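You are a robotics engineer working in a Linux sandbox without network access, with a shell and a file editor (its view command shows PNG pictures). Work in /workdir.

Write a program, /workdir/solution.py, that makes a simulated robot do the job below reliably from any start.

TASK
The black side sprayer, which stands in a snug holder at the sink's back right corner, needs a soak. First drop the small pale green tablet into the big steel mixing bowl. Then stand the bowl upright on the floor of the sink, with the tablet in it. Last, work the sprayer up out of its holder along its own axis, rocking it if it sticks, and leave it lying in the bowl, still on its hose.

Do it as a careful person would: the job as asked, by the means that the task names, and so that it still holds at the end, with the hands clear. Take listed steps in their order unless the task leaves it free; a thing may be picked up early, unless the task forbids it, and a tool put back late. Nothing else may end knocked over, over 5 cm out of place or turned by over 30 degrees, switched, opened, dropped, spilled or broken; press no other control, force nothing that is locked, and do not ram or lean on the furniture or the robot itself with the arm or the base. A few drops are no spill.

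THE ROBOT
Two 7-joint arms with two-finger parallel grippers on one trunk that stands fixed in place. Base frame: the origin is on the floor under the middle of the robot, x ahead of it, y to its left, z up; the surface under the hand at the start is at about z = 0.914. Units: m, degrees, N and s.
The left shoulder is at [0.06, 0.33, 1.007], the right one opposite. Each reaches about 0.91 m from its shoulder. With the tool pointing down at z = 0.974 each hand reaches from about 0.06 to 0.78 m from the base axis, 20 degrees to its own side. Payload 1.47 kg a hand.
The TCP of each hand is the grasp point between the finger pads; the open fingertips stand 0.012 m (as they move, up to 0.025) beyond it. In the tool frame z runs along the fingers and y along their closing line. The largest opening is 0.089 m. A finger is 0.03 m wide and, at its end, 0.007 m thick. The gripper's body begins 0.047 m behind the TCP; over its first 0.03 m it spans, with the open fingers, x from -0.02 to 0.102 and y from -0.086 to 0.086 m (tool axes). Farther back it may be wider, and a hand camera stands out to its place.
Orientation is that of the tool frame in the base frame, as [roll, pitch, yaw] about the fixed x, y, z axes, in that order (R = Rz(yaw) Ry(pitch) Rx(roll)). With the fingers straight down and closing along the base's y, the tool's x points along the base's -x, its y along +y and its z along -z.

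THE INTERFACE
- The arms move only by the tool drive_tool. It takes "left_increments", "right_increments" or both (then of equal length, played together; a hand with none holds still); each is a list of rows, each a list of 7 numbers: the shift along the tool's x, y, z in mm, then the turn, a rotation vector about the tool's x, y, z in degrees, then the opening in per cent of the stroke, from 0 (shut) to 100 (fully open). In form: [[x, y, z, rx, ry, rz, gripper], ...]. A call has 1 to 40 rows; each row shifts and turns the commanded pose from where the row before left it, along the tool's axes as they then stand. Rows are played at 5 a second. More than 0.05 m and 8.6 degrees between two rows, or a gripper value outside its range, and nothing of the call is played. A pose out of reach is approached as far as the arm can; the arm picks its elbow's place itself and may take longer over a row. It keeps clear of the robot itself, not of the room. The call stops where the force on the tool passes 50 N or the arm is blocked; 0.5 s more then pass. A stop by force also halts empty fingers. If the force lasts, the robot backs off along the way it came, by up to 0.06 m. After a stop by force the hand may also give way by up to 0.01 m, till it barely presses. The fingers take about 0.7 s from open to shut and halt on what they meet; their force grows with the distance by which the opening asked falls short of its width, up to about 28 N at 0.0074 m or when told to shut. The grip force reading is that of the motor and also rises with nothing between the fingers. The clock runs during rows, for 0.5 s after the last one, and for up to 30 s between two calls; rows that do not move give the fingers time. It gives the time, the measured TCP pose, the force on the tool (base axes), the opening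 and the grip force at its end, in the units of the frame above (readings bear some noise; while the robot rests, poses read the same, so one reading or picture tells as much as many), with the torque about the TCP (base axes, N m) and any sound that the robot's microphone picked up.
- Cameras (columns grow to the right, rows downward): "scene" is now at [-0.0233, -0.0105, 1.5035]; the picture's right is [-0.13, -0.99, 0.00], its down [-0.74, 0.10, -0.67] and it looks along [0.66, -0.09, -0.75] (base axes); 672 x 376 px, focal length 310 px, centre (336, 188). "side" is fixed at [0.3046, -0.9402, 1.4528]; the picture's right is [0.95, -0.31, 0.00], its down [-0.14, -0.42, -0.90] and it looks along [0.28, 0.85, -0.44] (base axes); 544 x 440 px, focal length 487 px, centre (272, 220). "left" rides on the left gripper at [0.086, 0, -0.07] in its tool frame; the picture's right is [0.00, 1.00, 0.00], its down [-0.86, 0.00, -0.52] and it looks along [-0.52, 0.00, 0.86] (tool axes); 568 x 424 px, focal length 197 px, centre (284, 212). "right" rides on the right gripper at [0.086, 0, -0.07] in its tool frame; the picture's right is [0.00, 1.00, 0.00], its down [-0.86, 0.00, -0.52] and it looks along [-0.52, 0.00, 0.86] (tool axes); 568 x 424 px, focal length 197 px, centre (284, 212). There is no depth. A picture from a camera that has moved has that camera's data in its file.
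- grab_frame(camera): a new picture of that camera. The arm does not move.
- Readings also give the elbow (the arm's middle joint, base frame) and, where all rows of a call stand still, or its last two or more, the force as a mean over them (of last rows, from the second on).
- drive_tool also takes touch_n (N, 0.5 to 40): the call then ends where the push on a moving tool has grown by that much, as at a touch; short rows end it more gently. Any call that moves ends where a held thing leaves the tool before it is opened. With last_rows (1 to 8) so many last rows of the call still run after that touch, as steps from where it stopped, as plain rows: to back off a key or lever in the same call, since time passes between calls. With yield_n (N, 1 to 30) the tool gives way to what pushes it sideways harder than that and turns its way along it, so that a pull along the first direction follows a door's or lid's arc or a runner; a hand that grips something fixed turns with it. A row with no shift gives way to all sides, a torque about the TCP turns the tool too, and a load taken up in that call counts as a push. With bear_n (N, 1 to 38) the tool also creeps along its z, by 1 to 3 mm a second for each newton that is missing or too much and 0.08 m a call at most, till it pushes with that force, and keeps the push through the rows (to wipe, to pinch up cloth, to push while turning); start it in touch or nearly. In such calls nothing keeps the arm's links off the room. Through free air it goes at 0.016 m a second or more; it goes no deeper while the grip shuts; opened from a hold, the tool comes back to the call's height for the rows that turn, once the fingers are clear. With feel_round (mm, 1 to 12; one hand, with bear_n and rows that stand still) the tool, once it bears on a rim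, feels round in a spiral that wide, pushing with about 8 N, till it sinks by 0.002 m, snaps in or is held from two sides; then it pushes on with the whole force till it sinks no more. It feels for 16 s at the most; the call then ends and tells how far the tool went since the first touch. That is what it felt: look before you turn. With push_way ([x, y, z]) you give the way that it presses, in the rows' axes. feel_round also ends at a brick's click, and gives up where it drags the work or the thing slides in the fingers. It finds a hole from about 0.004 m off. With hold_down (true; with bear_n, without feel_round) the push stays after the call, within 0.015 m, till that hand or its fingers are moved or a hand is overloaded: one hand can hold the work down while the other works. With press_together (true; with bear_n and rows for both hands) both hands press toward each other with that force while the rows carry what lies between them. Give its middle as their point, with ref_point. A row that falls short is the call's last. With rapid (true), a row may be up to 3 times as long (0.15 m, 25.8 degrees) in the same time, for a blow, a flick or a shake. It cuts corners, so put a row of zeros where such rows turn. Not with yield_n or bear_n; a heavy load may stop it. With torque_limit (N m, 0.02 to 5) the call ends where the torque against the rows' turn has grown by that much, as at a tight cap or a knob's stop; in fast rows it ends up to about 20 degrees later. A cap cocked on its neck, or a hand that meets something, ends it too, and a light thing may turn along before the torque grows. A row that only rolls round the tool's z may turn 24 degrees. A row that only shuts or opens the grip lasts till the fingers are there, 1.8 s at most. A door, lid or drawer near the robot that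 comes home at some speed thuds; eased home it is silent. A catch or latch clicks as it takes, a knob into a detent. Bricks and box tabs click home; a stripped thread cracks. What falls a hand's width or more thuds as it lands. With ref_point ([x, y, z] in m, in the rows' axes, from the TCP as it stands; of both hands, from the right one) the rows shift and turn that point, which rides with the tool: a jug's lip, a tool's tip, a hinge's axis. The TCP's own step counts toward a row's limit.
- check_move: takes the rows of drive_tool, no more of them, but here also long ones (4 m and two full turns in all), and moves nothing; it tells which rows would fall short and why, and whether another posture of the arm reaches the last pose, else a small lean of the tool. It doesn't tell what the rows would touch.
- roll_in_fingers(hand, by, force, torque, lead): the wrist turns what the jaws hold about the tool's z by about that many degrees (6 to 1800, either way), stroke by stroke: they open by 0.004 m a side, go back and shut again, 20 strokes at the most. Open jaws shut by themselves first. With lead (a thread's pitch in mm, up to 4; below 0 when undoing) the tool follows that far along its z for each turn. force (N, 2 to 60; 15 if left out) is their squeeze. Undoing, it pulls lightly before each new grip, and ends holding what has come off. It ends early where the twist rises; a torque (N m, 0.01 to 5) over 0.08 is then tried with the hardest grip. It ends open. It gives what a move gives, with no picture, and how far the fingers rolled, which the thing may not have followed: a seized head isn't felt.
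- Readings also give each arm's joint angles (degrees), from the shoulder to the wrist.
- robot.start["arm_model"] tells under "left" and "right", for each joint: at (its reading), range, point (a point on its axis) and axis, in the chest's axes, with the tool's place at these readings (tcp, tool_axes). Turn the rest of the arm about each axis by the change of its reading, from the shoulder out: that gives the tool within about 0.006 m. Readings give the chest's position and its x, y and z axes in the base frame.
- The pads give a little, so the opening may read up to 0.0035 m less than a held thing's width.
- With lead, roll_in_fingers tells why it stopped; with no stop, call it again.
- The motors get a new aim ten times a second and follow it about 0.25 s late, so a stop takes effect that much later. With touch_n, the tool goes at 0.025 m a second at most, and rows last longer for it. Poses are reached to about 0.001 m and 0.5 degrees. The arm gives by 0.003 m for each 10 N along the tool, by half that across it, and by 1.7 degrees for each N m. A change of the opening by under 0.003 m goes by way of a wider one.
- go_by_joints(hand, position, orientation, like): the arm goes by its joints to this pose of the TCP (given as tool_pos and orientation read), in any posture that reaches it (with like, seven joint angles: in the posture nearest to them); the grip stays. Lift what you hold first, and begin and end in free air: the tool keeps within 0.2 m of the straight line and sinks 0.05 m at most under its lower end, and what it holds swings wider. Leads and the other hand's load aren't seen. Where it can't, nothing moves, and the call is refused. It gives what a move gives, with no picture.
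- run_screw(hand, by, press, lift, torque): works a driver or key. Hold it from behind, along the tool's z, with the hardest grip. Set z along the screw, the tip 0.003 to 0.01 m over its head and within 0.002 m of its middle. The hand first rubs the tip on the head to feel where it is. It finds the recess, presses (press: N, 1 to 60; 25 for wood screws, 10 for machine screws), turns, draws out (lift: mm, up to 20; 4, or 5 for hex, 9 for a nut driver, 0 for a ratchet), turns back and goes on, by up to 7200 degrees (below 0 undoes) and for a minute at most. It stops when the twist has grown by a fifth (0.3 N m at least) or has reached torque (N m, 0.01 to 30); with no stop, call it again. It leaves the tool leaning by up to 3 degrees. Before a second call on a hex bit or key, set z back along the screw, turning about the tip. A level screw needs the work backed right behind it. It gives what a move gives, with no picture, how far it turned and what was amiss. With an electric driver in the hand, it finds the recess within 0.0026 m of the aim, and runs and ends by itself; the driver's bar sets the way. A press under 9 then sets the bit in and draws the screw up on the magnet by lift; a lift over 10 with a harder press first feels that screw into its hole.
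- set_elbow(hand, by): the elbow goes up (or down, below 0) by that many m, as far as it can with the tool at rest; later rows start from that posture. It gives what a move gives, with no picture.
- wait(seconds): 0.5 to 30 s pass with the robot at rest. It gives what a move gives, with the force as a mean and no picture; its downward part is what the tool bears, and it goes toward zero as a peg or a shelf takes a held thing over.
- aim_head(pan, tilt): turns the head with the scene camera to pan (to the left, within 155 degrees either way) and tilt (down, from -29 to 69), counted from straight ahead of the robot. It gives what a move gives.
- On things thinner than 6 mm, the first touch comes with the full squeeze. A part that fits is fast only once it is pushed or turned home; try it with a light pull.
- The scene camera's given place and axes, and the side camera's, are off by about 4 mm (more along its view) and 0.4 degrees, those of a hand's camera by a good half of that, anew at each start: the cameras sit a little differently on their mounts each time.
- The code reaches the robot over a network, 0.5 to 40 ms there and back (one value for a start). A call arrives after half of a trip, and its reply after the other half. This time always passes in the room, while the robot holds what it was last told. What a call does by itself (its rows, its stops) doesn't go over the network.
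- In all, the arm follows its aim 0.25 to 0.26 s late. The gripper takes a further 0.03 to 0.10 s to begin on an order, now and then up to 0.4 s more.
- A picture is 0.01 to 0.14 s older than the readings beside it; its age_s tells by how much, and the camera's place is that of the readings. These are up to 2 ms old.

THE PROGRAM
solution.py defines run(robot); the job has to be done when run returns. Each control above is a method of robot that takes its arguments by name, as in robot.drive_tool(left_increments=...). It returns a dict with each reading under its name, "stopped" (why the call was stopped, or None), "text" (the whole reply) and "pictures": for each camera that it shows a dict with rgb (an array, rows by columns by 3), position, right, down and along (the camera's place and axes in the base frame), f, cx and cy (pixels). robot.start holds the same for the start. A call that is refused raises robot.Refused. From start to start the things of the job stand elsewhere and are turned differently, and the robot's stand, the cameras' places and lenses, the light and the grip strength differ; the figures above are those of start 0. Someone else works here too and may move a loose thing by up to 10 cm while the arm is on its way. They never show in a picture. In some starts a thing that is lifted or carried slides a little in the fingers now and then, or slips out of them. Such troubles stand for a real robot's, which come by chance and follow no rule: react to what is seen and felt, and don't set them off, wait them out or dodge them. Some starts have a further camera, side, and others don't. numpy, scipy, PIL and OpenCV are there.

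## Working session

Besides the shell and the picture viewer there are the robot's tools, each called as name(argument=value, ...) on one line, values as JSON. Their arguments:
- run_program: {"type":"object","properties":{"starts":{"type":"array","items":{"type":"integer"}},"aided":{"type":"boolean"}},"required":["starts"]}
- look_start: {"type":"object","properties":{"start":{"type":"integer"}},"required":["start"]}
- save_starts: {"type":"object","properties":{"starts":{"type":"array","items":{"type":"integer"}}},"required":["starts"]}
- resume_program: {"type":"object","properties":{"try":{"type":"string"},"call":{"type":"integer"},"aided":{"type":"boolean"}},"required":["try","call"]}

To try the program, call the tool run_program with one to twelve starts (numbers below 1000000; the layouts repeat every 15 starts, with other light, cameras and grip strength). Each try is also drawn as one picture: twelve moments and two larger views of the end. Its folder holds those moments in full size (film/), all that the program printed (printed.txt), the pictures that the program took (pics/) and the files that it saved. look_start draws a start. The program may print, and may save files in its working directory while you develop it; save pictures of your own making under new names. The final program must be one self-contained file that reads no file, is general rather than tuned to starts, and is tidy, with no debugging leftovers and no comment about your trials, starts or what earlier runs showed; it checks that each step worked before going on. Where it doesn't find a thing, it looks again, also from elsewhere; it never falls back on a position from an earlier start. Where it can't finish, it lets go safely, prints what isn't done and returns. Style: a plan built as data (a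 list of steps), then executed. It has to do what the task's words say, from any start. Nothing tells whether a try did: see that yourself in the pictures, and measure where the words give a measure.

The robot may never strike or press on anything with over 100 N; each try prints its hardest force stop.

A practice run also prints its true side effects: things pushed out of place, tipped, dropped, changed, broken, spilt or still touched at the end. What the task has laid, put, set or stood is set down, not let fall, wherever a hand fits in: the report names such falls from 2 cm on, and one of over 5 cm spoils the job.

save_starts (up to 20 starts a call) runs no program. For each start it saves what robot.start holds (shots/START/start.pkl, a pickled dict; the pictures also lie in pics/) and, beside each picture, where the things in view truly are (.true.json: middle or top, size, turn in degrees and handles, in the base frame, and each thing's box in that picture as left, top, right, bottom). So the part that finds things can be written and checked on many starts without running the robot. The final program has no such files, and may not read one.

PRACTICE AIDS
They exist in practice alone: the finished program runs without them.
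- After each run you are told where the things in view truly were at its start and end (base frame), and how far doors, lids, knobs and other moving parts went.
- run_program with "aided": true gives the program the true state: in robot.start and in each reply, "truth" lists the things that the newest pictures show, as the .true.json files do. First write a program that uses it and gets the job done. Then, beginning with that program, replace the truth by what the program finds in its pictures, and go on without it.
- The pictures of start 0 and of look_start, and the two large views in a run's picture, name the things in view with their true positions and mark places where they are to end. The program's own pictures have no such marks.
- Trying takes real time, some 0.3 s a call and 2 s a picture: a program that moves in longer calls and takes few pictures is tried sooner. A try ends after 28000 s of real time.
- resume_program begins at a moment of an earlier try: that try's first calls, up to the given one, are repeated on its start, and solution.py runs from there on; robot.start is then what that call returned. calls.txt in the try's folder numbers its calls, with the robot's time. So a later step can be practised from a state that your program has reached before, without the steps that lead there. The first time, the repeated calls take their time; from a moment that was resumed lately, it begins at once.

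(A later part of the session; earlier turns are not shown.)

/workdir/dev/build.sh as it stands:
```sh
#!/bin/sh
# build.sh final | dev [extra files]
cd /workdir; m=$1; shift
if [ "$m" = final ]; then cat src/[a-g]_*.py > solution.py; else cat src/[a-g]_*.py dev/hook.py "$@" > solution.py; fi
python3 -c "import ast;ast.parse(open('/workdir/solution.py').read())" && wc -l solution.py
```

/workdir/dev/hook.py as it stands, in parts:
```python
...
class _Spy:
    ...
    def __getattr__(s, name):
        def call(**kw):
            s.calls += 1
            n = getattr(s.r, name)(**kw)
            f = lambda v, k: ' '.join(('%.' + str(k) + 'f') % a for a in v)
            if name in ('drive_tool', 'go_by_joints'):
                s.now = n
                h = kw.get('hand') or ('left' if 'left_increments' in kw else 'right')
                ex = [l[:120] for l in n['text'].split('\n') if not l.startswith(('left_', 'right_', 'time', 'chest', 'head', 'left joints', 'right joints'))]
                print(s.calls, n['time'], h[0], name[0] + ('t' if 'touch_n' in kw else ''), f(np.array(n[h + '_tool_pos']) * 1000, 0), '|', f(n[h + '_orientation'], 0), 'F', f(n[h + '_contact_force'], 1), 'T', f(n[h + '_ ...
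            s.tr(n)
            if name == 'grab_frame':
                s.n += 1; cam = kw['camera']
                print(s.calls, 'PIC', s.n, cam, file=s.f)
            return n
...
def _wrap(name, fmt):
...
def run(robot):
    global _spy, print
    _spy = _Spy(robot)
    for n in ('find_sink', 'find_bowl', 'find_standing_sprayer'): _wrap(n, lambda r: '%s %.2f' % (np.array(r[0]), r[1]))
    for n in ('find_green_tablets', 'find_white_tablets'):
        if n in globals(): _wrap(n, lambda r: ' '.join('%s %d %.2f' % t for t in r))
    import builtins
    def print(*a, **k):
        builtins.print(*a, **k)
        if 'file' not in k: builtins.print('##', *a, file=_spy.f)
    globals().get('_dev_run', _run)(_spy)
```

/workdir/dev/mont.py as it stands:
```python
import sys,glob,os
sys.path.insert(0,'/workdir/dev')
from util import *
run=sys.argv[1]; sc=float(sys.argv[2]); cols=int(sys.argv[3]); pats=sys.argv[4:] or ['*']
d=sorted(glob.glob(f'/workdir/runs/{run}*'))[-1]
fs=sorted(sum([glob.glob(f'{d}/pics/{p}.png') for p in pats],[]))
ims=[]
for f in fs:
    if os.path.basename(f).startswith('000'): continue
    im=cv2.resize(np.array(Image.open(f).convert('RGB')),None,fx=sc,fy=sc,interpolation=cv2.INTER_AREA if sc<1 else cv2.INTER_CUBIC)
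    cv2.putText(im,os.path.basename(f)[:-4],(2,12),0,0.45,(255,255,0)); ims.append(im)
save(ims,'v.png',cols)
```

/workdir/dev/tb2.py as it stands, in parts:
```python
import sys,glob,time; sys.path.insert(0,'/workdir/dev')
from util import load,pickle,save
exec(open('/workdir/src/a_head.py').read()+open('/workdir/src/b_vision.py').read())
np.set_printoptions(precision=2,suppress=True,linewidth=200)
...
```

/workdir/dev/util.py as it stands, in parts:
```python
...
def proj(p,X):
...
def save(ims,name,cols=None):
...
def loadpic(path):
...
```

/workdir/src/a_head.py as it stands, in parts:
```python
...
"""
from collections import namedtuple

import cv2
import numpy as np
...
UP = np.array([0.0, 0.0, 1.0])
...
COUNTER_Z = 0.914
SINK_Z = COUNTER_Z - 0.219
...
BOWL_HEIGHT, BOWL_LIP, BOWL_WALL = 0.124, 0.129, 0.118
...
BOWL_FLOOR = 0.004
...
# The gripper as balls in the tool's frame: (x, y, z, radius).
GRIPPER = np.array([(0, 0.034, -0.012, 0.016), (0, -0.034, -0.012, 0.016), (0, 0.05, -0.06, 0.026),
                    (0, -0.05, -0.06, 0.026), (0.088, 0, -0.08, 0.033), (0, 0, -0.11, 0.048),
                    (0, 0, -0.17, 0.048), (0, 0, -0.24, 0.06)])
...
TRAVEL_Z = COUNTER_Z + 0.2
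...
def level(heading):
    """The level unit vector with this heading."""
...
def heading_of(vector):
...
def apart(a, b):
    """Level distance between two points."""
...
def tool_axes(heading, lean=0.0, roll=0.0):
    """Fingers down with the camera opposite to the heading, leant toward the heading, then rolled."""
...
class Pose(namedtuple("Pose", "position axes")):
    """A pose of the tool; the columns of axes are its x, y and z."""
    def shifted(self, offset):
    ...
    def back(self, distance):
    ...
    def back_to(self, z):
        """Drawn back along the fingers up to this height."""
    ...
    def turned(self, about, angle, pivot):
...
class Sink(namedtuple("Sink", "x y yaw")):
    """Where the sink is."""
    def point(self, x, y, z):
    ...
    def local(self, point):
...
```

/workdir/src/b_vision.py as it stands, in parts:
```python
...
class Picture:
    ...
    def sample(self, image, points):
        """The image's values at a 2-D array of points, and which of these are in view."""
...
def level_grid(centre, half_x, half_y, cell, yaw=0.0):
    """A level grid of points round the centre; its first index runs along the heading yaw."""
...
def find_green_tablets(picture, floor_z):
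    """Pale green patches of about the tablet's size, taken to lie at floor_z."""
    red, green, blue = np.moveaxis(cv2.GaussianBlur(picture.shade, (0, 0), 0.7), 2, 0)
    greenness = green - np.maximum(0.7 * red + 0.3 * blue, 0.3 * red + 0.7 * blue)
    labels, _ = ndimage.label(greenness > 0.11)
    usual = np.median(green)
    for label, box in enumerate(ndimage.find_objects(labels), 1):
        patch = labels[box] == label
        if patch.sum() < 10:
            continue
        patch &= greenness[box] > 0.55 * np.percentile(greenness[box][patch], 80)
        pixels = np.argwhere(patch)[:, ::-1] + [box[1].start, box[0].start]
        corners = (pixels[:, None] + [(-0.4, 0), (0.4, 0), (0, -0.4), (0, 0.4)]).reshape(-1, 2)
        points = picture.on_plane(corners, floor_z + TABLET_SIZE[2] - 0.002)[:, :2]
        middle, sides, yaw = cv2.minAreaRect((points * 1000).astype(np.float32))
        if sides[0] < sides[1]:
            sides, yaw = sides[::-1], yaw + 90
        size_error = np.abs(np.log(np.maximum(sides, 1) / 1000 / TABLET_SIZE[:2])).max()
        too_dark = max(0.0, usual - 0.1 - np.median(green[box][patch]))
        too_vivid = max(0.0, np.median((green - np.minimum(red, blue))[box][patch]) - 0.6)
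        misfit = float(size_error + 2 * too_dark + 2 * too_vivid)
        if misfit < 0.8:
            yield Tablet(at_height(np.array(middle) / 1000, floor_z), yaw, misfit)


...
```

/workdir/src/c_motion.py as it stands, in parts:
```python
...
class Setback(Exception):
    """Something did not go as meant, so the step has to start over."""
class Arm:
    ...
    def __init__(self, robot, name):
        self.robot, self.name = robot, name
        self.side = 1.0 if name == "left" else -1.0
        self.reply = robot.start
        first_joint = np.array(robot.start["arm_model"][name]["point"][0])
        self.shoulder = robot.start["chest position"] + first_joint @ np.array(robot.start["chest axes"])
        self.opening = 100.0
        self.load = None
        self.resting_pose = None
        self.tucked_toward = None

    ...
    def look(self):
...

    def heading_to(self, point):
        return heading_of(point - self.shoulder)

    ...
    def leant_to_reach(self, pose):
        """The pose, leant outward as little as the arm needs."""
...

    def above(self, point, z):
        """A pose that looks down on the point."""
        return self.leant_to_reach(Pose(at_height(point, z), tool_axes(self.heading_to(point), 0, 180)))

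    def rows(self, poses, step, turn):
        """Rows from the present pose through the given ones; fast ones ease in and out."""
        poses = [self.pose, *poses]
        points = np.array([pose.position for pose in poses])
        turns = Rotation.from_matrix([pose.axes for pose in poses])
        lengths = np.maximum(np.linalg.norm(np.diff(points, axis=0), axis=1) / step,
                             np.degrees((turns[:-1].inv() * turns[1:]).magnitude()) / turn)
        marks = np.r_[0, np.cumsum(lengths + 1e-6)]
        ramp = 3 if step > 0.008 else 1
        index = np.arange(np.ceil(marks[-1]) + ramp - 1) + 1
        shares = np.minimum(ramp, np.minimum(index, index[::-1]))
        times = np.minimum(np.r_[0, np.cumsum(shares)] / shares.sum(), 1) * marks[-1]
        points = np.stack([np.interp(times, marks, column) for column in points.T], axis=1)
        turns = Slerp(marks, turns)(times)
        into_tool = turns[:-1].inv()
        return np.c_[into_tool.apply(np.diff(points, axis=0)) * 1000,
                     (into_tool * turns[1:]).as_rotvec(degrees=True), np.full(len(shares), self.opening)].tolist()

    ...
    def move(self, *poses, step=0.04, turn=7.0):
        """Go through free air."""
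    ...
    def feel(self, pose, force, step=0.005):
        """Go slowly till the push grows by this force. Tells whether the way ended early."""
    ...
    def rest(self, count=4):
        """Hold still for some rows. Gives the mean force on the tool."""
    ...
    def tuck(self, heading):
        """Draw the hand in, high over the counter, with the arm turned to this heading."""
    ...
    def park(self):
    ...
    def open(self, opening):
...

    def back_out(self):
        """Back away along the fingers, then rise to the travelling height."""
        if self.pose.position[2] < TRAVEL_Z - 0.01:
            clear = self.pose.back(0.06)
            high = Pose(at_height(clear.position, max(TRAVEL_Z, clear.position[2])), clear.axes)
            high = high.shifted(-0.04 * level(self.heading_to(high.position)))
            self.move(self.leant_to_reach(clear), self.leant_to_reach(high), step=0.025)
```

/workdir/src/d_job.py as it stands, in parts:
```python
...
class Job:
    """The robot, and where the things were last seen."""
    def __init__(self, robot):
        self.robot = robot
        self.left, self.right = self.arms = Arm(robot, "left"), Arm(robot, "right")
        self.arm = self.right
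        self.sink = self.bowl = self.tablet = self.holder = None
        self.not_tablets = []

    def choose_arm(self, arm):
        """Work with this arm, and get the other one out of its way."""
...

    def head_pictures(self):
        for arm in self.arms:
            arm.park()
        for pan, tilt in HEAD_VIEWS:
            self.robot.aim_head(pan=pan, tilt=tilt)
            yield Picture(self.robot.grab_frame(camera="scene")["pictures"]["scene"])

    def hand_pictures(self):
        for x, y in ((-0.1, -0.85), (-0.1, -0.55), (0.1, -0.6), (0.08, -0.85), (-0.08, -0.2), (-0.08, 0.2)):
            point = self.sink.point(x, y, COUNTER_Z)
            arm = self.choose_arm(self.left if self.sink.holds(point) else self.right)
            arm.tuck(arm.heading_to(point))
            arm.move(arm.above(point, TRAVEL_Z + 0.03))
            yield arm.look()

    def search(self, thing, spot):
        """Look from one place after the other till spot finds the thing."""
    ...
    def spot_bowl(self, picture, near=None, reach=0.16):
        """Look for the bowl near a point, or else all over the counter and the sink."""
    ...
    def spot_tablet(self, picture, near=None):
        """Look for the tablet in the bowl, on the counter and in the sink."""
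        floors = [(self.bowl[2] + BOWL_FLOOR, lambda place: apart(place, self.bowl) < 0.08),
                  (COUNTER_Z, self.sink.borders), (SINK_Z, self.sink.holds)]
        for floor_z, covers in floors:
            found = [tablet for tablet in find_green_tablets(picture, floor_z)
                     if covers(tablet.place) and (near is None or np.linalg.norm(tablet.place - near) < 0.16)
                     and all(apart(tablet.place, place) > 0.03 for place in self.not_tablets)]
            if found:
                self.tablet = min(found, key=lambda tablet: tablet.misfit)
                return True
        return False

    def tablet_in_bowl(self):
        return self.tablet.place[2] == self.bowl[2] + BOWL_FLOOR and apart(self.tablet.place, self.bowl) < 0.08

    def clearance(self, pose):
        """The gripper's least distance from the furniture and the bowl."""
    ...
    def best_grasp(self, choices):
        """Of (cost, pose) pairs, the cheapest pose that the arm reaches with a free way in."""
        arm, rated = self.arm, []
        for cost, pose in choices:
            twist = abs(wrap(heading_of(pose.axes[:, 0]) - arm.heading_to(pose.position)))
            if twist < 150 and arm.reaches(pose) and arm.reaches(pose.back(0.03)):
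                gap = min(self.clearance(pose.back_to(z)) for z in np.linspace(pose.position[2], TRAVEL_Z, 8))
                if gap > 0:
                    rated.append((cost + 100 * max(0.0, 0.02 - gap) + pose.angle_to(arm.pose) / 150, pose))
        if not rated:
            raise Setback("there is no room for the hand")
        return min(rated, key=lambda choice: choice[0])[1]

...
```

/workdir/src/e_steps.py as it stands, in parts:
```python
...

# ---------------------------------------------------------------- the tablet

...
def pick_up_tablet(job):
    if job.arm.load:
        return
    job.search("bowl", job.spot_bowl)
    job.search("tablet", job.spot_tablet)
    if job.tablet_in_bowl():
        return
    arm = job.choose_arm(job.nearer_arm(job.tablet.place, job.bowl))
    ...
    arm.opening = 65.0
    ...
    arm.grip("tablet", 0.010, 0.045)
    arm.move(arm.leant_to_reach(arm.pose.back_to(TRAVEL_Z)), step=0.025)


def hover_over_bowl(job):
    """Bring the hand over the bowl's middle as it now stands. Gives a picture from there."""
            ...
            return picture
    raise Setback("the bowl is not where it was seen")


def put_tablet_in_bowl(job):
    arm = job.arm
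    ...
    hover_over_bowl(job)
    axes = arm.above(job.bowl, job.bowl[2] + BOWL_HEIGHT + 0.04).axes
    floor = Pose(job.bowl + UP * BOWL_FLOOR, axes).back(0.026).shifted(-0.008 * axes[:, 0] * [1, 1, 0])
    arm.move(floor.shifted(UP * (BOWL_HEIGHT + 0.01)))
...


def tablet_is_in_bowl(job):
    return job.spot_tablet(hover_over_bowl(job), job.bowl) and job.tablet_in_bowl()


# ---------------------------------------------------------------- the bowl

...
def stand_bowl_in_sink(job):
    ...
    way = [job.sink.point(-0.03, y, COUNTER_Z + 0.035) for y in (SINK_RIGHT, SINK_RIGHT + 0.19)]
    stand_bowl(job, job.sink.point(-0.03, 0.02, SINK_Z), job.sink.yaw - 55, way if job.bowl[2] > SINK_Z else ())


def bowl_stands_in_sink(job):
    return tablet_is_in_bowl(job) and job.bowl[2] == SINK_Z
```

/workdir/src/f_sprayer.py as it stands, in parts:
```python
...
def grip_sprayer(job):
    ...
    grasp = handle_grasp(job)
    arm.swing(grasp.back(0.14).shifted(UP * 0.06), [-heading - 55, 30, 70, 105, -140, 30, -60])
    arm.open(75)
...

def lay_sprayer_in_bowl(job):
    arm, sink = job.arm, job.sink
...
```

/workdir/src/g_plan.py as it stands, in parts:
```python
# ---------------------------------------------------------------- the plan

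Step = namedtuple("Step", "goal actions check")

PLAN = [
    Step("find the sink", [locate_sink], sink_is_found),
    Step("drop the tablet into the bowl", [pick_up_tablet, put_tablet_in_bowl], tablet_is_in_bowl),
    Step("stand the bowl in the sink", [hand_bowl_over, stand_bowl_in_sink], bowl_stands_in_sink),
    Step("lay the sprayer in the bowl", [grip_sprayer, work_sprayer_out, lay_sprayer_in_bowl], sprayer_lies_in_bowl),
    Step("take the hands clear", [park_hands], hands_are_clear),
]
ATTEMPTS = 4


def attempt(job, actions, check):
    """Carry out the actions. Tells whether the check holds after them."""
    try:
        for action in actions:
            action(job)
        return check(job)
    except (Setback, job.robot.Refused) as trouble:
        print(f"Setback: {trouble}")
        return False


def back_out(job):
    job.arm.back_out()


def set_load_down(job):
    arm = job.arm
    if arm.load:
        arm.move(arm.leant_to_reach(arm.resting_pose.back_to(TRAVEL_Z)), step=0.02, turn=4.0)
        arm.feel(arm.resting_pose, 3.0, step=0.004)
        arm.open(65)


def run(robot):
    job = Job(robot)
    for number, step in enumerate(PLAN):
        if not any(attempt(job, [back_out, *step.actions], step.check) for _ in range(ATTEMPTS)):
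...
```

```bash
cd /workdir && sed 's/ T [^w]*w/ w/' runs/008_start11/log.txt | grep -v -e ' tablet \[' | cut -c1-130 | awk '/^52 /{f=1} f' | head -n 34; python3 dev/mont.py 008_start3 0.7 4 '*left*'
```

```text
52 104.5 l d 538 523 837 | 168 0 36 F 0.2 -0.1 -4.1 w16.5 J -2 19 -25 118 28 46 -10
      TRUE ng bowl [0.612, 0.424, 0.792] yaw -131.0 tilt 0 [0.729, 0.855]
      TRUE stopper [0.68, 0.867, 0.924] yaw -90.0 tilt 0 [0.914, 0.934]
      TRUE  bottle [0.912, 0.627, 0.992] yaw -90.0 tilt 0 [0.917, 1.067]
      TRUE re dial [0.905, 0.335, 0.975] yaw None tilt None None
53 107.7 l dt 538 521 803 | 168 0 36 F -0.4 -0.9 -3.0 w16.5 J -3 23 -23 119 32 42 -13 stopped in row 13 (left hand): the force on 
      TRUE ng bowl [0.612, 0.421, 0.758] yaw -131.0 tilt 0 [0.695, 0.821]
54 108.8 l d 538 521 803 | 168 0 36 F 0.7 -0.2 0.0 w48.6 J -4 23 -23 119 32 42 -13
      TRUE ng bowl [0.612, 0.421, 0.757] yaw -131.0 tilt 0 [0.695, 0.82]
55 112.5 l d 494 516 1114 | 168 0 36 F 0.0 0.0 0.0 w48.6 J -1 -3 -27 96 11 84 6
      TRUE ap pump [0.912, 0.631, 1.092] yaw None tilt None None
56 114.6 l d 602 428 1113 | -180 -0 10 F 0.2 0.2 -0.5 w48.6 J 5 17 -19 72 6 91 -3
      TRUE p lever [0.905, 0.333, 1.018] yaw None tilt None None
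      TRUE  notice [0.98, 0.378, 1.157] yaw -90.0 tilt 90 [1.115, 1.199]
57 PIC 13 left
    find_bowl [0.616 0.416 0.695] 0.73
    find_green_tablets 
    find_green_tablets 
    find_green_tablets 
58 116.6 l g 346 374 1249 | 180 -0 9 F 0.4 -0.5 -0.1 w48.6 J -8 -25 -0 93 -0 112 0
59 119.2 l d 470 523 1113 | 168 0 54 F 0.2 -0.9 -0.1 w57.9 J -19 -9 -11 104 10 80 23
60 PIC 14 left
    find_bowl [0.622 0.418 0.695] 0.67
61 122.5 l d 458 345 1114 | 168 -0 114 F -0.4 -0.7 -1.2 w57.9 J -21 -26 17 120 3 73 108
62 PIC 15 left
    find_bowl [0.622 0.426 0.695] 0.69
63 131.3 l dt 494 366 922 | 168 -0 114 F -0.8 -0.6 -0.3 w57.9 J -23 -11 20 140 -1 40 112
64 133.8 l dt 503 371 884 | 168 -0 115 F -0.2 0.3 2.0 w57.9 J -24 -5 20 141 -5 33 114 stopped in row 10 (left hand): the force on 
65 137.3 l d 457 350 1113 | 168 -0 114 F -0.6 -0.4 0.0 w57.9 J -21 -26 16 120 3 73 108
66 138.6 l d 458 350 1114 | 168 -0 115 F 0.7 0.6 -1.0 w57.9 J -21 -25 16 119 3 74 109
67 PIC 16 left
    find_bowl [0.62  0.426 0.695] 0.72
68 147.5 l dt 497 368 922 | 168 -0 115 F -0.3 -0.1 0.4 w57.9 J -23 -10 20 139 -2 40 112
69 150.6 l dt 507 372 871 | 168 -0 115 F 1.4 -0.1 1.7 w57.9 J -24 -2 20 140 -7 31 116 stopped in row 13 (left hand): the force on 
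```

View /workdir/runs/008_start3/film.png

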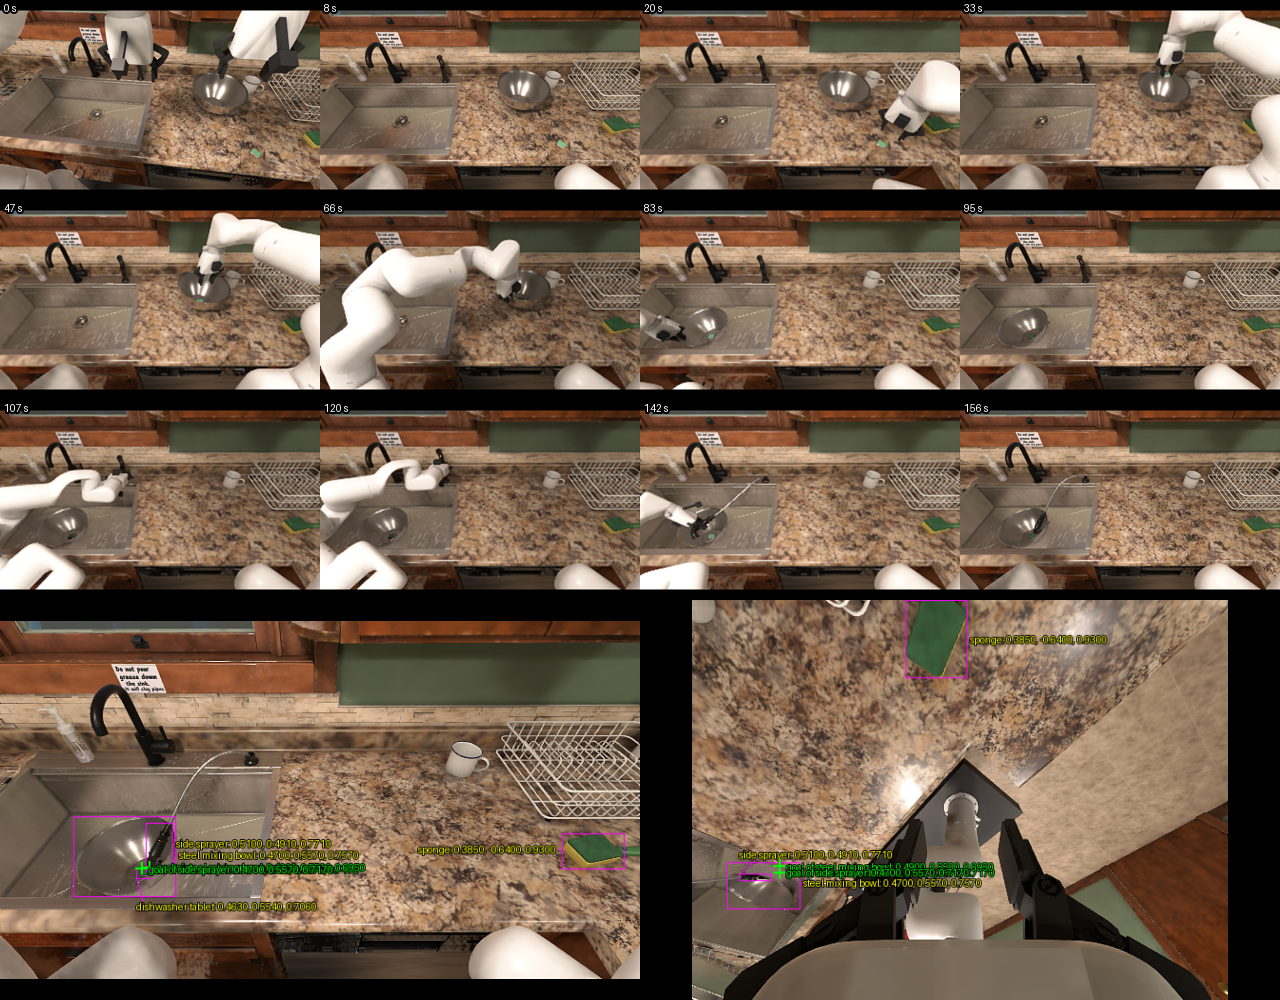

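```bash
cd /workdir && for s in 0 1 3 4 11 12; do grep -e 'TRUE side sprayer' -e 'TRUE steel' runs/006_start$s/log.txt | tail -2 | cut -c10-90 | tr '\n' ' '; echo; done
python3 - <<'E'
s=open('/workdir/src/c_motion.py').read()
s=s.replace('''        first_joint = np.array(robot.start["arm_model"][name]["point"][0])
        self.shoulder = robot.start["chest position"] + first_joint @ np.array(robot.start["chest axes"])
''','''        self.shoulder = robot.start["chest position"] + np.dot([0.06, 0.33 * self.side, 0], robot.start["chest axes"])
''')
open('/workdir/src/c_motion.py','w').write(s)
E
cat > dev/x1.py <<'E'
def _dev_run(robot):
    job=Job(robot); arm=job.arm=job.left; arm.opening=0.; arm.load='sprayer'
    job.sink=Sink(0.49,0.55,0); job.holder=job.sink.point(0.262,-0.319,COUNTER_Z); B=job.bowl=np.array([0.47,0.557,SINK_Z])
    robot.aim_head(pan=38,tilt=42)
    def pic(): robot.grab_frame(camera='scene')
    along=heading_of(job.bowl-job.holder); d=level(along); R=tool_axes(along,-28)
    R=Pose(B,R).turned(R[:,0],-15,B).axes
    pic()
    for off,z in ((0.05,0.25),(0.10,0.25),(0.10,0.19),(0.14,0.19),(0.07,0.19),(0.01,0.19),(0.01,0.15),(0.01,0.12),(0.01,0.10),(0.01,0.09),(0.01,0.08)):
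        arm.move(Pose(B+d*off+UP*z,R),step=0.008,turn=4); f=arm.rest(3); pic()
        if np.linalg.norm(f)>25 or f[2]>3: break
    arm.look(); arm.open(70); arm.rest(); pic(); arm.back_out(); arm.look(); arm.park(); pic()
E
dev/build.sh dev dev/x1.py; sed -n 66,70p runs/008_start3/calls.txt
```

```text
steel mixing bowl [0.626, 0.295, 0.757] yaw -61.0 tilt 0 [0.695, 0.82]  side sprayer [0.628, 0.29, 0.768] yaw 73.0 tilt 128 [0.682, 0.853]  
steel mixing bowl [0.473, 0.293, 0.757] yaw -66.0 tilt 0 [0.695, 0.82]  side sprayer [0.474, 0.285, 0.767] yaw 75.0 tilt 128 [0.682, 0.852]  
steel mixing bowl [0.472, 0.393, 0.757] yaw -31.0 tilt 0 [0.695, 0.82]  side sprayer [0.476, 0.376, 0.77] yaw 61.0 tilt 131 [0.684, 0.856]  
steel mixing bowl [0.62, 0.344, 0.757] yaw -112.0 tilt 0 [0.695, 0.82]  side sprayer [0.625, 0.326, 0.77] yaw 62.0 tilt 132 [0.684, 0.856]  
steel mixing bowl [0.624, 0.245, 0.757] yaw -125.0 tilt 0 [0.695, 0.82]  side sprayer [0.625, 0.237, 0.768] yaw 68.0 tilt 129 [0.686, 0.85]  
steel mixing bowl [0.625, 0.195, 0.757] yaw -40.0 tilt 0 [0.695, 0.82]  side sprayer [0.648, 0.174, 0.754] yaw -16.0 tilt 134 [0.673, 0.836]  
927 solution.py
66 129.4 s drive_tool
67 133.6 s drive_tool
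68 137.1 s drive_tool
69 137.1 s grab_frame
70 139.9 s drive_tool
```

resume_program(try="008_start3", call=68, aided=true)

```text
start 3: the program ran to its end; ended at 182 s after 43 calls; force stops 0; side effects: none; picture: runs/009_start3/film.png
truly, at the start (base frame, m): dishwasher tablet middle [0.292, -0.349, 0.921], turned 48.0 degrees; steel mixing bowl middle [0.558, -0.216, 0.976], turned -8.0 degrees; sink top [0.49, 0.55, 0.695], turned -90.0 degrees; side sprayer middle [0.768, 0.239, 0.999], turned -90.0 degrees
truly, at the end (base frame, m): dishwasher tablet middle [0.486, 0.551, 0.706], turned -24.0 degrees; steel mixing bowl middle [0.47, 0.557, 0.757], turned -15.0 degrees; sink top [0.49, 0.55, 0.695], turned -90.0 degrees; side sprayer middle [0.485, 0.532, 0.757], turned 64.0 degrees; sponge middle [0.385, -0.64, 0.93]
truly, parts that move: dishwasher start button slides from 0 (shut) to 3 (open) mm: -0 at the start, -0 to -0 on the way, -0 at the end; dishwasher power button slides from 0 (shut) to 3 (open) mm: -0 at the start, -0 to -0 on the way, -0 at the end; sprayer trigger slides from 0 (shut) to 5 (open) mm: -0 at the start, -0 to -0 on the way, -0 at the end; tap temperature dial turns from 0 (shut) to 75 (open) degrees: 0 at the start, 0 to 0 on the way, 0 at the end; tap lever turns from 0 (shut) to 56 (open) degrees: 0 at the start, 0 to 0 on the way, 0 at the end; soap pump slides from 0 (shut) to 14 (open) mm: -0 at the start, -0 to -0 on the way, -0 at the end; sash window slides from 0 (shut) to 380 (open) mm: -0 at the start, -0 to -0 on the way, -0 at the end
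```

```bash
cd /workdir && cat > dev/lg.sh <<'E'
#!/bin/sh
# lg.sh RUN  : compact log
sed 's/ J .*stopped/ stopped/; s/ J [-0-9 ]*$//' /workdir/runs/$1*/log.txt | grep -v PIC | awk '!/TRUE/ || /sprayer|ng bowl| tablet/' | cut -c1-${2:-110}
E
chmod +x dev/lg.sh; dev/lg.sh 009 | awk '/TRUE/{t=$0; if(/bowl/)print; next} {n++; if(n%2==0){print; print t}}'; cat > dev/crop.py <<'E'
import sys,glob,os
sys.path.insert(0,'/workdir/dev')
from util import *
d=sorted(glob.glob(f'/workdir/runs/{sys.argv[1]}*'))[-1]; P=np.array(eval(sys.argv[2])); w=int(sys.argv[3]); sc=float(sys.argv[4]); cols=int(sys.argv[5])
ims=[]
for f in sorted(glob.glob(f'{d}/pics/{sys.argv[6]}.png')):
    p=loadpic(f); u,v=proj(p,P); im=cv2.getRectSubPix(p['rgb'],(w,w*4//5),(float(u),float(v)))
    im=cv2.resize(im,None,fx=sc,fy=sc,interpolation=cv2.INTER_CUBIC); cv2.putText(im,os.path.basename(f)[:-4],(2,12),0,0.45,(255,255,0)); ims.append(im)
save(ims,'v.png',cols)
E
python3 dev/crop.py 009 '[0.57,0.44,0.87]' 200 1.6 5 '*scene'
```

```text
      TRUE ng bowl [0.47, 0.557, 0.757] yaw -15.0 tilt 0 [0.695, 0.82]
4 140.7 l d 438 591 945 | 165 -28 -49 F 4.6 -4.5 -1.5 T 0.12 0.11 0.10 w36.0
      TRUE sprayer [0.429, 0.585, 0.933] yaw 33.0 tilt 102 [0.877, 0.989]
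7 144.0 l d 406 634 945 | 165 -28 -49 F 3.2 -3.4 -1.8 T 0.03 0.08 0.06 w36.0
      TRUE sprayer [0.396, 0.628, 0.933] yaw 33.0 tilt 102 [0.877, 0.989]
10 147.5 l d 405 631 885 | 165 -28 -49 F 4.8 -5.1 -0.2 T 0.03 0.02 0.09 w36.0
      TRUE sprayer [0.395, 0.626, 0.873] yaw 33.0 tilt 102 [0.817, 0.929]
13 150.6 l d 379 663 885 | 165 -28 -49 F 3.6 -5.1 -0.4 T 0.05 0.01 0.07 w36.0
      TRUE sprayer [0.369, 0.658, 0.873] yaw 33.0 tilt 102 [0.817, 0.929]
16 154.3 l d 423 613 884 | 164 -28 -48 F -0.7 -0.3 -0.8 T 0.00 -0.03 0.01 w36.0
      TRUE sprayer [0.414, 0.607, 0.873] yaw 33.0 tilt 102 [0.817, 0.929]
19 157.8 l d 463 563 885 | 165 -28 -49 F -0.1 0.0 -1.4 T -0.03 -0.07 0.04 w36.0
      TRUE sprayer [0.454, 0.558, 0.873] yaw 33.0 tilt 102 [0.817, 0.929]
22 160.7 l d 463 564 845 | 165 -28 -49 F 0.0 -0.7 -1.1 T -0.05 -0.07 0.00 w36.0
      TRUE sprayer [0.454, 0.559, 0.833] yaw 33.0 tilt 102 [0.776, 0.889]
25 163.4 l d 464 565 816 | 165 -28 -49 F 2.4 -1.1 -0.5 T -0.07 -0.10 0.07 w36.0
      TRUE sprayer [0.455, 0.56, 0.803] yaw 33.0 tilt 102 [0.748, 0.859]
28 165.9 l d 464 563 795 | 165 -28 -49 F 3.8 -2.9 1.5 T -0.10 -0.04 0.04 w36.0
      TRUE sprayer [0.455, 0.557, 0.784] yaw 33.0 tilt 104 [0.724, 0.843]
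31 168.2 l d 463 564 785 | 165 -28 -49 F 2.8 -2.4 0.6 T -0.07 -0.10 0.05 w36.0
      TRUE sprayer [0.455, 0.558, 0.774] yaw 33.0 tilt 106 [0.713, 0.835]
      TRUE ng bowl [0.469, 0.558, 0.758] yaw -15.0 tilt 1 [0.692, 0.825]
34 170.5 l d 466 563 780 | 165 -28 -49 F 4.3 -5.9 10.3 T -0.01 0.15 0.07 w36.0
      TRUE sprayer [0.457, 0.557, 0.769] yaw 33.0 tilt 106 [0.708, 0.831]
      TRUE ng bowl [0.469, 0.558, 0.758] yaw -15.0 tilt 1 [0.693, 0.824]
      TRUE ng bowl [0.47, 0.557, 0.757] yaw -15.0 tilt 0 [0.695, 0.82]
38 174.2 l d 466 563 780 | 165 -28 -49 F -0.4 -0.4 0.1 T 0.00 -0.03 0.01 w63.0
      TRUE sprayer [0.485, 0.531, 0.757] yaw 65.0 tilt 117 [0.679, 0.834]
42 181.6 l g 250 548 1250 | -180 -0 49 F -0.5 -0.7 0.6 T 0.03 -0.02 0.00 w63.0
      TRUE sprayer [0.485, 0.532, 0.757] yaw 64.0 tilt 117 [0.68, 0.834]
```

View /workdir/v.png

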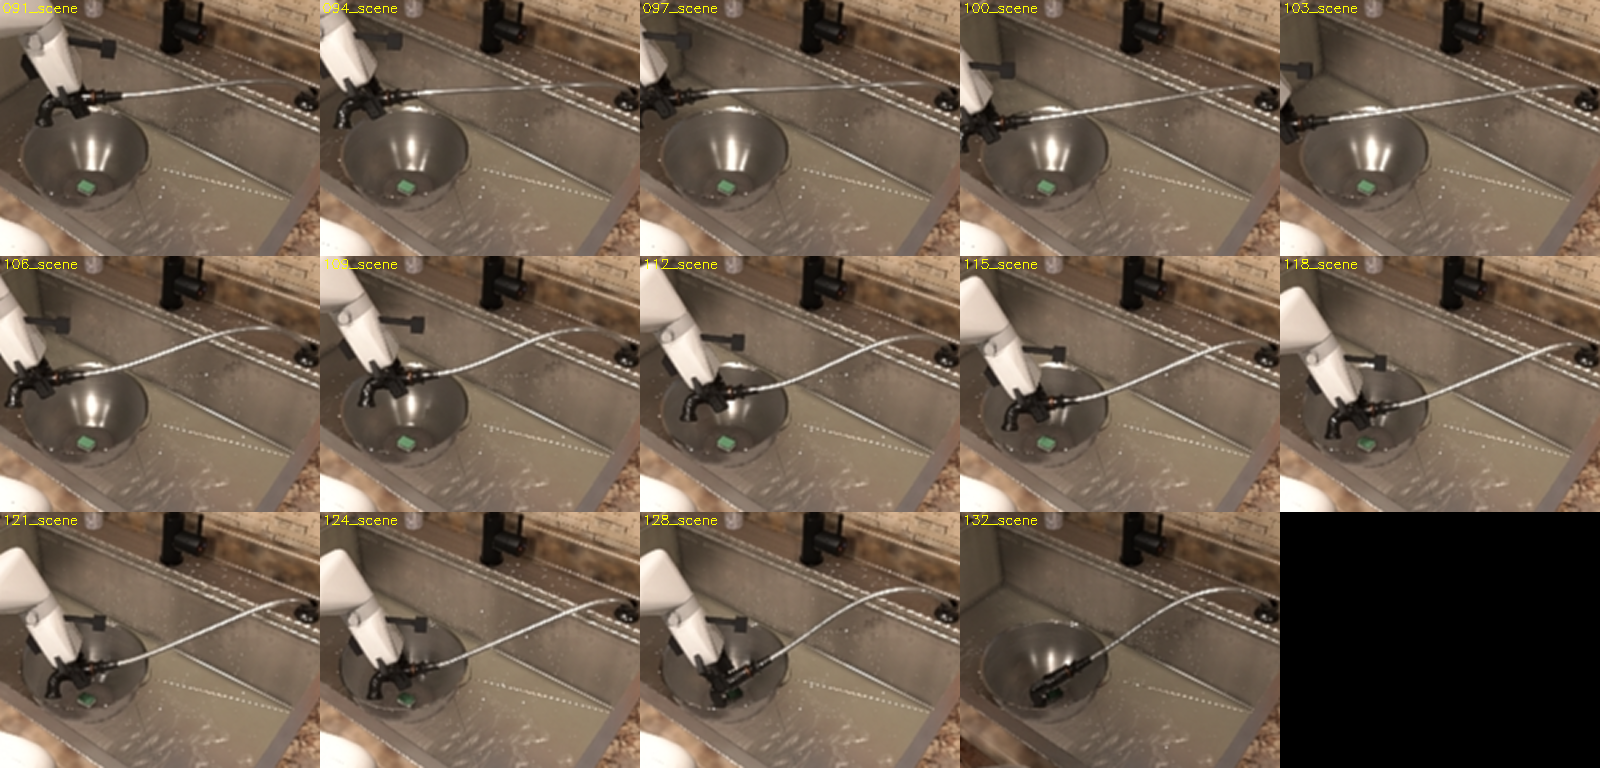

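```bash
cd /workdir && ls runs/008_start11/pics | grep png | sed -n 14,22p | tr '\n' ' '; python3 dev/crop.py 008_start11 '[0.604,0.422,0.706]' 80 4 5 '0[5-6]*left'
```

```text
040_right.png 057_left.png 059_left.png 072_left.png 076_left.png 078_left.png 085_left.png 092_left.png 098_left.png 
```

View /workdir/v.png

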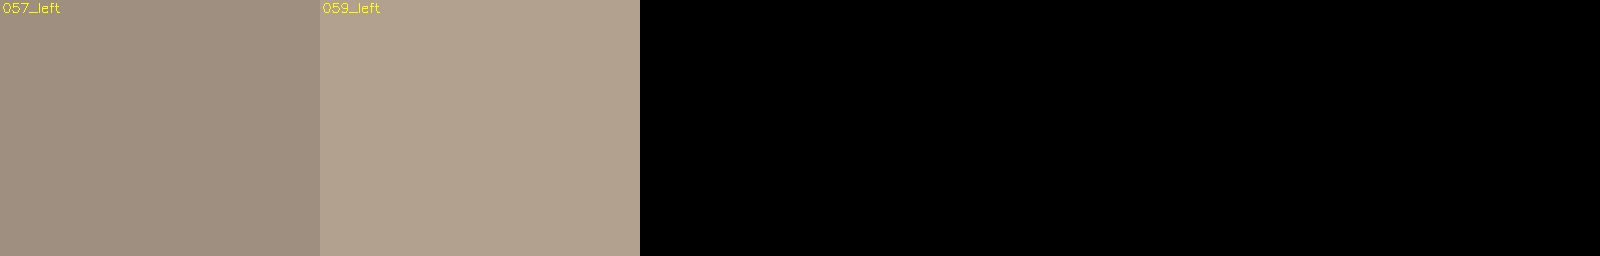

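```bash
cd /workdir && python3 dev/crop.py 008_start11 '[0.604,0.422,0.706]' 80 4 3 '07[2-8]*left'; python3 - <<'E'
import sys; sys.path.insert(0,'/workdir/dev')
from util import *
for n in ('072','076'):
    p=loadpic(f'/workdir/runs/008_start11/pics/{n}_left.png'); u,v=proj(p,[0.606,0.421,0.714]).astype(int); print(p['rgb'][v,u-10:u+11:3].tolist())
E
```

```text
[[185, 162, 142], [162, 143, 124], [87, 90, 69], [43, 56, 34], [41, 53, 31], [63, 74, 50], [161, 144, 125]]
[[127, 112, 100], [98, 92, 79], [91, 118, 84], [91, 125, 85], [94, 131, 90], [107, 138, 100], [100, 98, 81]]
```

View /workdir/v.png

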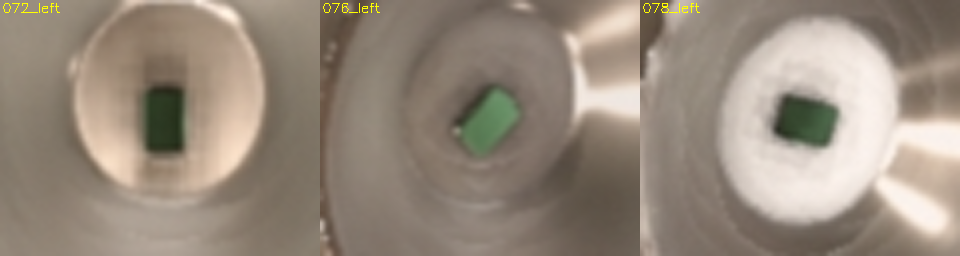

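```bash
cd /workdir && python3 - <<'E'
import re
def sub(f,*pairs):
    s=open(f).read()
    for a,b in zip(pairs[::2],pairs[1::2]):
        assert a in s,(f,a)
        s=s.replace(a,b)
    open(f,'w').write(s)
open('dev/ed.py','w').write('''def sub(f,*pairs):
    f='/workdir/'+f; s=open(f).read()
    for a,b in zip(pairs[::2],pairs[1::2]):
        assert a in s,(f,a)
        s=s.replace(a,b)
    open(f,'w').write(s)
def cut(f,a,b,new):
    f='/workdir/'+f; s=open(f).read(); i=s.index(a); j=s.index(b,i) if b else len(s)
    open(f,'w').write(s[:i]+new+s[j:])
''')
exec(open('dev/ed.py').read())
sub('src/b_vision.py','misfit = float(size_error + 2 * too_dark + 2 * too_vivid)','misfit = float(size_error + min(2 * too_dark + 2 * too_vivid, 0.35))')
sub('src/a_head.py','''(0, 0.05, -0.06, 0.026),
                    (0, -0.05, -0.06, 0.026)''','''(0, 0.056, -0.06, 0.028),
                    (0, -0.056, -0.06, 0.028)''')
cut('src/c_motion.py','    def back_out',None,'''    def raise_elbow(self):
        self.reply = self.robot.set_elbow(hand=self.name, by=0.15)


''')
cut('src/c_motion.py','    def above','    def rows','')
sub('src/d_job.py','''        self.sink = self.bowl = self.tablet = self.holder = None
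''','''        self.sink = self.bowl = self.tablet = self.holder = None
        self.bowl_inspected = self.tablet_in_bowl = self.sprayer_in_bowl = False
''','arm.move(arm.above(point, TRAVEL_Z + 0.03))','arm.move(self.view_of(point))','''    def head_pictures(self):''','''    def high_over(self, point):
        """The point at the travelling height, or in front of it where the spout is in the way."""
        x, y = self.sink.local(point)
        return self.sink.point(min(x, -0.09) if abs(y) < 0.22 else x, y, TRAVEL_Z)

    def view_of(self, point):
        """A pose from which the working hand looks down on the point."""
        position = self.high_over(point)
        lean = min(200 * apart(position, point), 15)
        return self.arm.leant_to_reach(Pose(position, tool_axes(self.arm.heading_to(position), lean, 180)))

    def back_out(self):
        """Draw the working hand back along its fingers, then up to the travelling height."""
        arm = self.arm
        if arm.pose.position[2] < TRAVEL_Z - 0.01:
            clear = arm.pose.back(0.06).back_to(SINK_Z + BOWL_HEIGHT + 0.04)
            high = Pose(self.high_over(clear.position), clear.axes)
            arm.move(arm.leant_to_reach(clear), arm.leant_to_reach(high), step=0.025)

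    def head_pictures(self):''','''    def tablet_in_bowl(self):
        return self.tablet.place[2] == self.bowl[2] + BOWL_FLOOR and apart(self.tablet.place, self.bowl) < 0.08

''','','''                self.tablet = min(found, key=lambda tablet: tablet.misfit)
''','''                self.tablet = min(found, key=lambda tablet: tablet.misfit)
                self.tablet_in_bowl = floor_z == floors[0][0]
''','100 * max(0.0, 0.02 - gap)','100 * max(0.0, 0.035 - gap)')
cut('src/e_steps.py','# ----','# ---------------------------------------------------------------- the tablet','''# ---------------------------------------------------------------- looking round

def locate_sink(job):
    if job.sink is None:
        fits = map(find_sink, job.head_pictures())
        job.sink = next((sink for sink, score in fits if score > 0.27), None)
    if job.sink is None:
        raise Setback("the sink is nowhere to be seen")


def locate_bowl(job):
    job.search("bowl", job.spot_bowl)


def hover_over_bowl(job):
    """Bring the working hand over the bowl as it now stands. Gives a picture from there."""
    arm = job.arm
    if arm.tucked_toward is not None:
        arm.tuck(arm.heading_to(job.bowl))
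    for _ in range(4):
        aimed = job.bowl
        arm.move(job.view_of(aimed), step=0.03)
        for picture in arm.looks():
            if job.spot_bowl(picture, aimed):
                break
        else:
            break
        if apart(job.bowl, aimed) < 0.04:
            return picture
    raise Setback("the bowl is not where it was seen")


def inspect_bowl(job):
    """See that the bowl stands upright, and what is in it."""
    job.choose_arm(job.left if job.bowl[2] == SINK_Z else job.right)
    picture = hover_over_bowl(job)
    job.sprayer_in_bowl = sprayer_lies_in(picture, job.bowl)
    if not job.sprayer_in_bowl:
        job.tablet_in_bowl = False
        any(job.spot_tablet(view, job.bowl) for view in chain([picture], job.arm.looks()))
    job.bowl_inspected = True


def park_hands(job):
    job.back_out()
    for arm in job.arms:
        arm.park()


def hands_are_clear(job):
    return all(arm.load is None and arm.tucked_toward is not None for arm in job.arms)


''')
cut('src/e_steps.py','''    arm.move(arm.leant_to_reach(arm.pose.back_to(TRAVEL_Z)), step=0.025)

''','def put_tablet_in_bowl','''    arm.move(arm.leant_to_reach(arm.pose.back_to(TRAVEL_Z)), step=0.025)


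''')
sub('src/e_steps.py','''    job.search("bowl", job.spot_bowl)
    job.search("tablet", job.spot_tablet)
    if job.tablet_in_bowl():''','''    job.search("tablet", job.spot_tablet)
    if job.tablet_in_bowl:''','''    axes = arm.above(job.bowl, job.bowl[2] + BOWL_HEIGHT + 0.04).axes
''','''    axes = arm.leant_to_reach(Pose(job.bowl + UP * 0.17, tool_axes(arm.heading_to(job.bowl), 0, 180))).axes
''','''def tablet_is_in_bowl(job):
    return job.spot_tablet(hover_over_bowl(job), job.bowl) and job.tablet_in_bowl()


''','','''        job.search("bowl", job.spot_bowl)
        raise Setback("the bowl is not where it was seen")''','''        raise Setback("the bowl is not where it was seen")''','    arm.back_out()\n','    job.back_out()\n','job.sink.point(-0.03, 0.02, SINK_Z)','job.sink.point(-0.035, -0.04, SINK_Z)','''    return tablet_is_in_bowl(job) and job.bowl[2] == SINK_Z
''','''    """Whether it stands on the sink's floor where the hand has room over it."""
    x, y = job.sink.local(job.bowl)
    return job.bowl[2] == SINK_Z and job.left.load != "bowl" and x < 0.03 and -0.22 < y < 0.12
''')
sub('src/c_motion.py','''    def heading_to(self''','''    def looks(self):
        """A picture from here and, if more are asked for, from a little nearer to the robot and aside."""
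        yield self.look()
        here = self.pose
        for side in (140, -140):
            self.move(self.leant_to_reach(here.shifted(0.08 * level(self.heading_to(here.position) + side) + UP * 0.04)))
            yield self.look()

    def heading_to(self''')
sub('src/a_head.py','from collections import namedtuple\n','from collections import namedtuple\nfrom itertools import chain\n')
s=open('src/b_vision.py').read()
s=s.rstrip('\n')+'''


def sprayer_lies_in(picture, bowl):
    """Whether a picture from above shows a long black body within the bowl's lip."""
    grid = level_grid(bowl + UP * BOWL_HEIGHT / 2, 0.2, 0.2, 0.002)
    black, seen = picture.sample(picture.black.astype(np.float32), grid)
    body = ndimage.binary_opening(ndimage.binary_closing((black > 0.5) & seen, iterations=3), iterations=3)
    labels, count = ndimage.label(body)
    for label in range(1, count + 1):
        middle, sides, _ = cv2.minAreaRect(grid[labels == label][:, :2].astype(np.float32))
        if max(sides) > 0.10 and apart(middle, bowl) < 0.09:
            return True
    return False


'''
open('src/b_vision.py','w').write(s)
sub('src/f_sprayer.py','[-heading - 55, 30, 70, 105, -140, 30, -60]','[-heading - 45, 25, 55, 105, -150, 25, -45]')
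cut('src/f_sprayer.py','def lay_sprayer_in_bowl',None,'''def carry_sprayer_over_bowl(job):
    """Draw hose by lifting, then tip the sprayer over in an arc, so that the hose always pulls along it."""
    arm, sink = job.arm, job.sink
    if arm.pose.axes[2, 2] > -0.5:
        heading = heading_of(arm.pose.axes[:, 2])
        arm.move(Pose(job.holder + UP * 0.44 - level(heading) * 0.10, tool_axes(heading, 88)),
                 Pose(sink.point(0.0, -0.22, COUNTER_Z + 0.38), tool_axes(heading, 75, -35)), step=0.02, turn=5.0)
        arm.move(Pose(sink.point(-0.08, -0.14, COUNTER_Z + 0.20), tool_axes(sink.yaw, 35, -95)), step=0.02, turn=5.0)
        arm.raise_elbow()
    arm.move(laying_pose(job).shifted(UP * 0.17), step=0.02, turn=5.0)
    arm.resting_pose = laying_pose(job)


def laying_pose(job):
    """The sprayer across the bowl's middle, head first and on its side, with the hose toward the holder."""
    along = heading_of(job.bowl - job.holder)
    pose = Pose(job.bowl + UP * 0.08 + level(along) * 0.005, tool_axes(along, -30))
    return pose.turned(pose.axes[:, 0], -22, pose.position)


def lay_sprayer_in_bowl(job):
    """Lower it till the bowl bears it: the hose's pull also ends a move, but hardly pushes up."""
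    arm = job.arm
    for height in (0.17, 0.11):
        arm.move(laying_pose(job).shifted(UP * height), step=0.012, turn=5.0)
        if not job.spot_bowl(arm.look(), job.bowl):
            raise Setback("the bowl is not where it was seen")
    lying = laying_pose(job)
    arm.move(lying.shifted(UP * 0.10), step=0.012)
    for _ in range(12):
        if not arm.feel(lying.shifted(-UP * 0.035), 4.0, step=0.003) or arm.rest(3)[2] > 3.0:
            break
    if arm.pose.position[2] > lying.position[2] + 0.025:
        raise Setback("the sprayer touched something before the bowl's floor")
    arm.open(70)
    job.back_out()


''')
open('src/g_plan.py','w').write('''# ---------------------------------------------------------------- the plan

Step = namedtuple("Step", "goal actions is_done")

PLAN = [
    Step("find the sink and the bowl",
         [locate_sink, locate_bowl, inspect_bowl],
         lambda job: job.bowl_inspected),
    Step("drop the tablet into the bowl",
         [pick_up_tablet, put_tablet_in_bowl, inspect_bowl],
         lambda job: job.tablet_in_bowl),
    Step("stand the bowl in the sink",
         [hand_bowl_over, stand_bowl_in_sink, inspect_bowl],
         bowl_stands_in_sink),
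    Step("lay the sprayer in the bowl",
         [grip_sprayer, work_sprayer_out, carry_sprayer_over_bowl, lay_sprayer_in_bowl, inspect_bowl],
         lambda job: job.sprayer_in_bowl),
    Step("take the hands clear",
         [park_hands],
         hands_are_clear),
]
ATTEMPTS_PER_STEP = 5


def attempt(job, actions):
    """Carry out the actions. After a setback with empty hands, the room has to be looked at afresh."""
    try:
        for action in actions:
            action(job)
    except (Setback, job.robot.Refused) as trouble:
        print(f"Setback: {trouble}")
        job.bowl_inspected &= job.arm.load is not None


def free_hand(job):
    """Get an empty hand out of wherever a setback has left it."""
    if not job.arm.load and job.arm.pose.position[2] < TRAVEL_Z - 0.01:
        job.arm.open(65)
        job.back_out()


def set_load_down(job):
    arm = job.arm
    if arm.load:
        arm.move(arm.leant_to_reach(arm.resting_pose.back_to(arm.pose.position[2])), step=0.02, turn=4.0)
        arm.feel(arm.resting_pose, 6.0, step=0.004)
        arm.open(65)


def run(robot):
    job = Job(robot)
    attempts = Counter()
    while True:
        remaining = list(dropwhile(lambda step: step.is_done(job), PLAN))
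        if not remaining:
            print("The sprayer lies in the bowl in the sink, with the tablet.")
            return
        step = remaining[0]
        attempts[step.goal] += 1
        if attempts[step.goal] > ATTEMPTS_PER_STEP * (3 if step is PLAN[0] else 1):
            break
        print(f"Step: {step.goal}")
        attempt(job, [free_hand, *step.actions])
    attempt(job, [set_load_down])
    attempt(job, [free_hand, park_hands])
    print("Not done: " + "; ".join(step.goal for step in remaining[:-1]))
''')
sub('src/a_head.py','from collections import namedtuple\nfrom itertools import chain\n','from collections import Counter, namedtuple\nfrom itertools import chain, dropwhile\n')
sub('dev/hook.py',"if name in ('drive_tool', 'go_by_joints'):","if name in ('drive_tool', 'go_by_joints', 'set_elbow'):","        builtins.print(*a, **k)\n","        if 'file' in k or not str(a[0]).startswith('Step'): builtins.print(*a, **k)\n","    import builtins\n","    _wrap('sprayer_lies_in', str)\n    import builtins\n")
E
dev/build.sh dev
```

```text
992 solution.py
```

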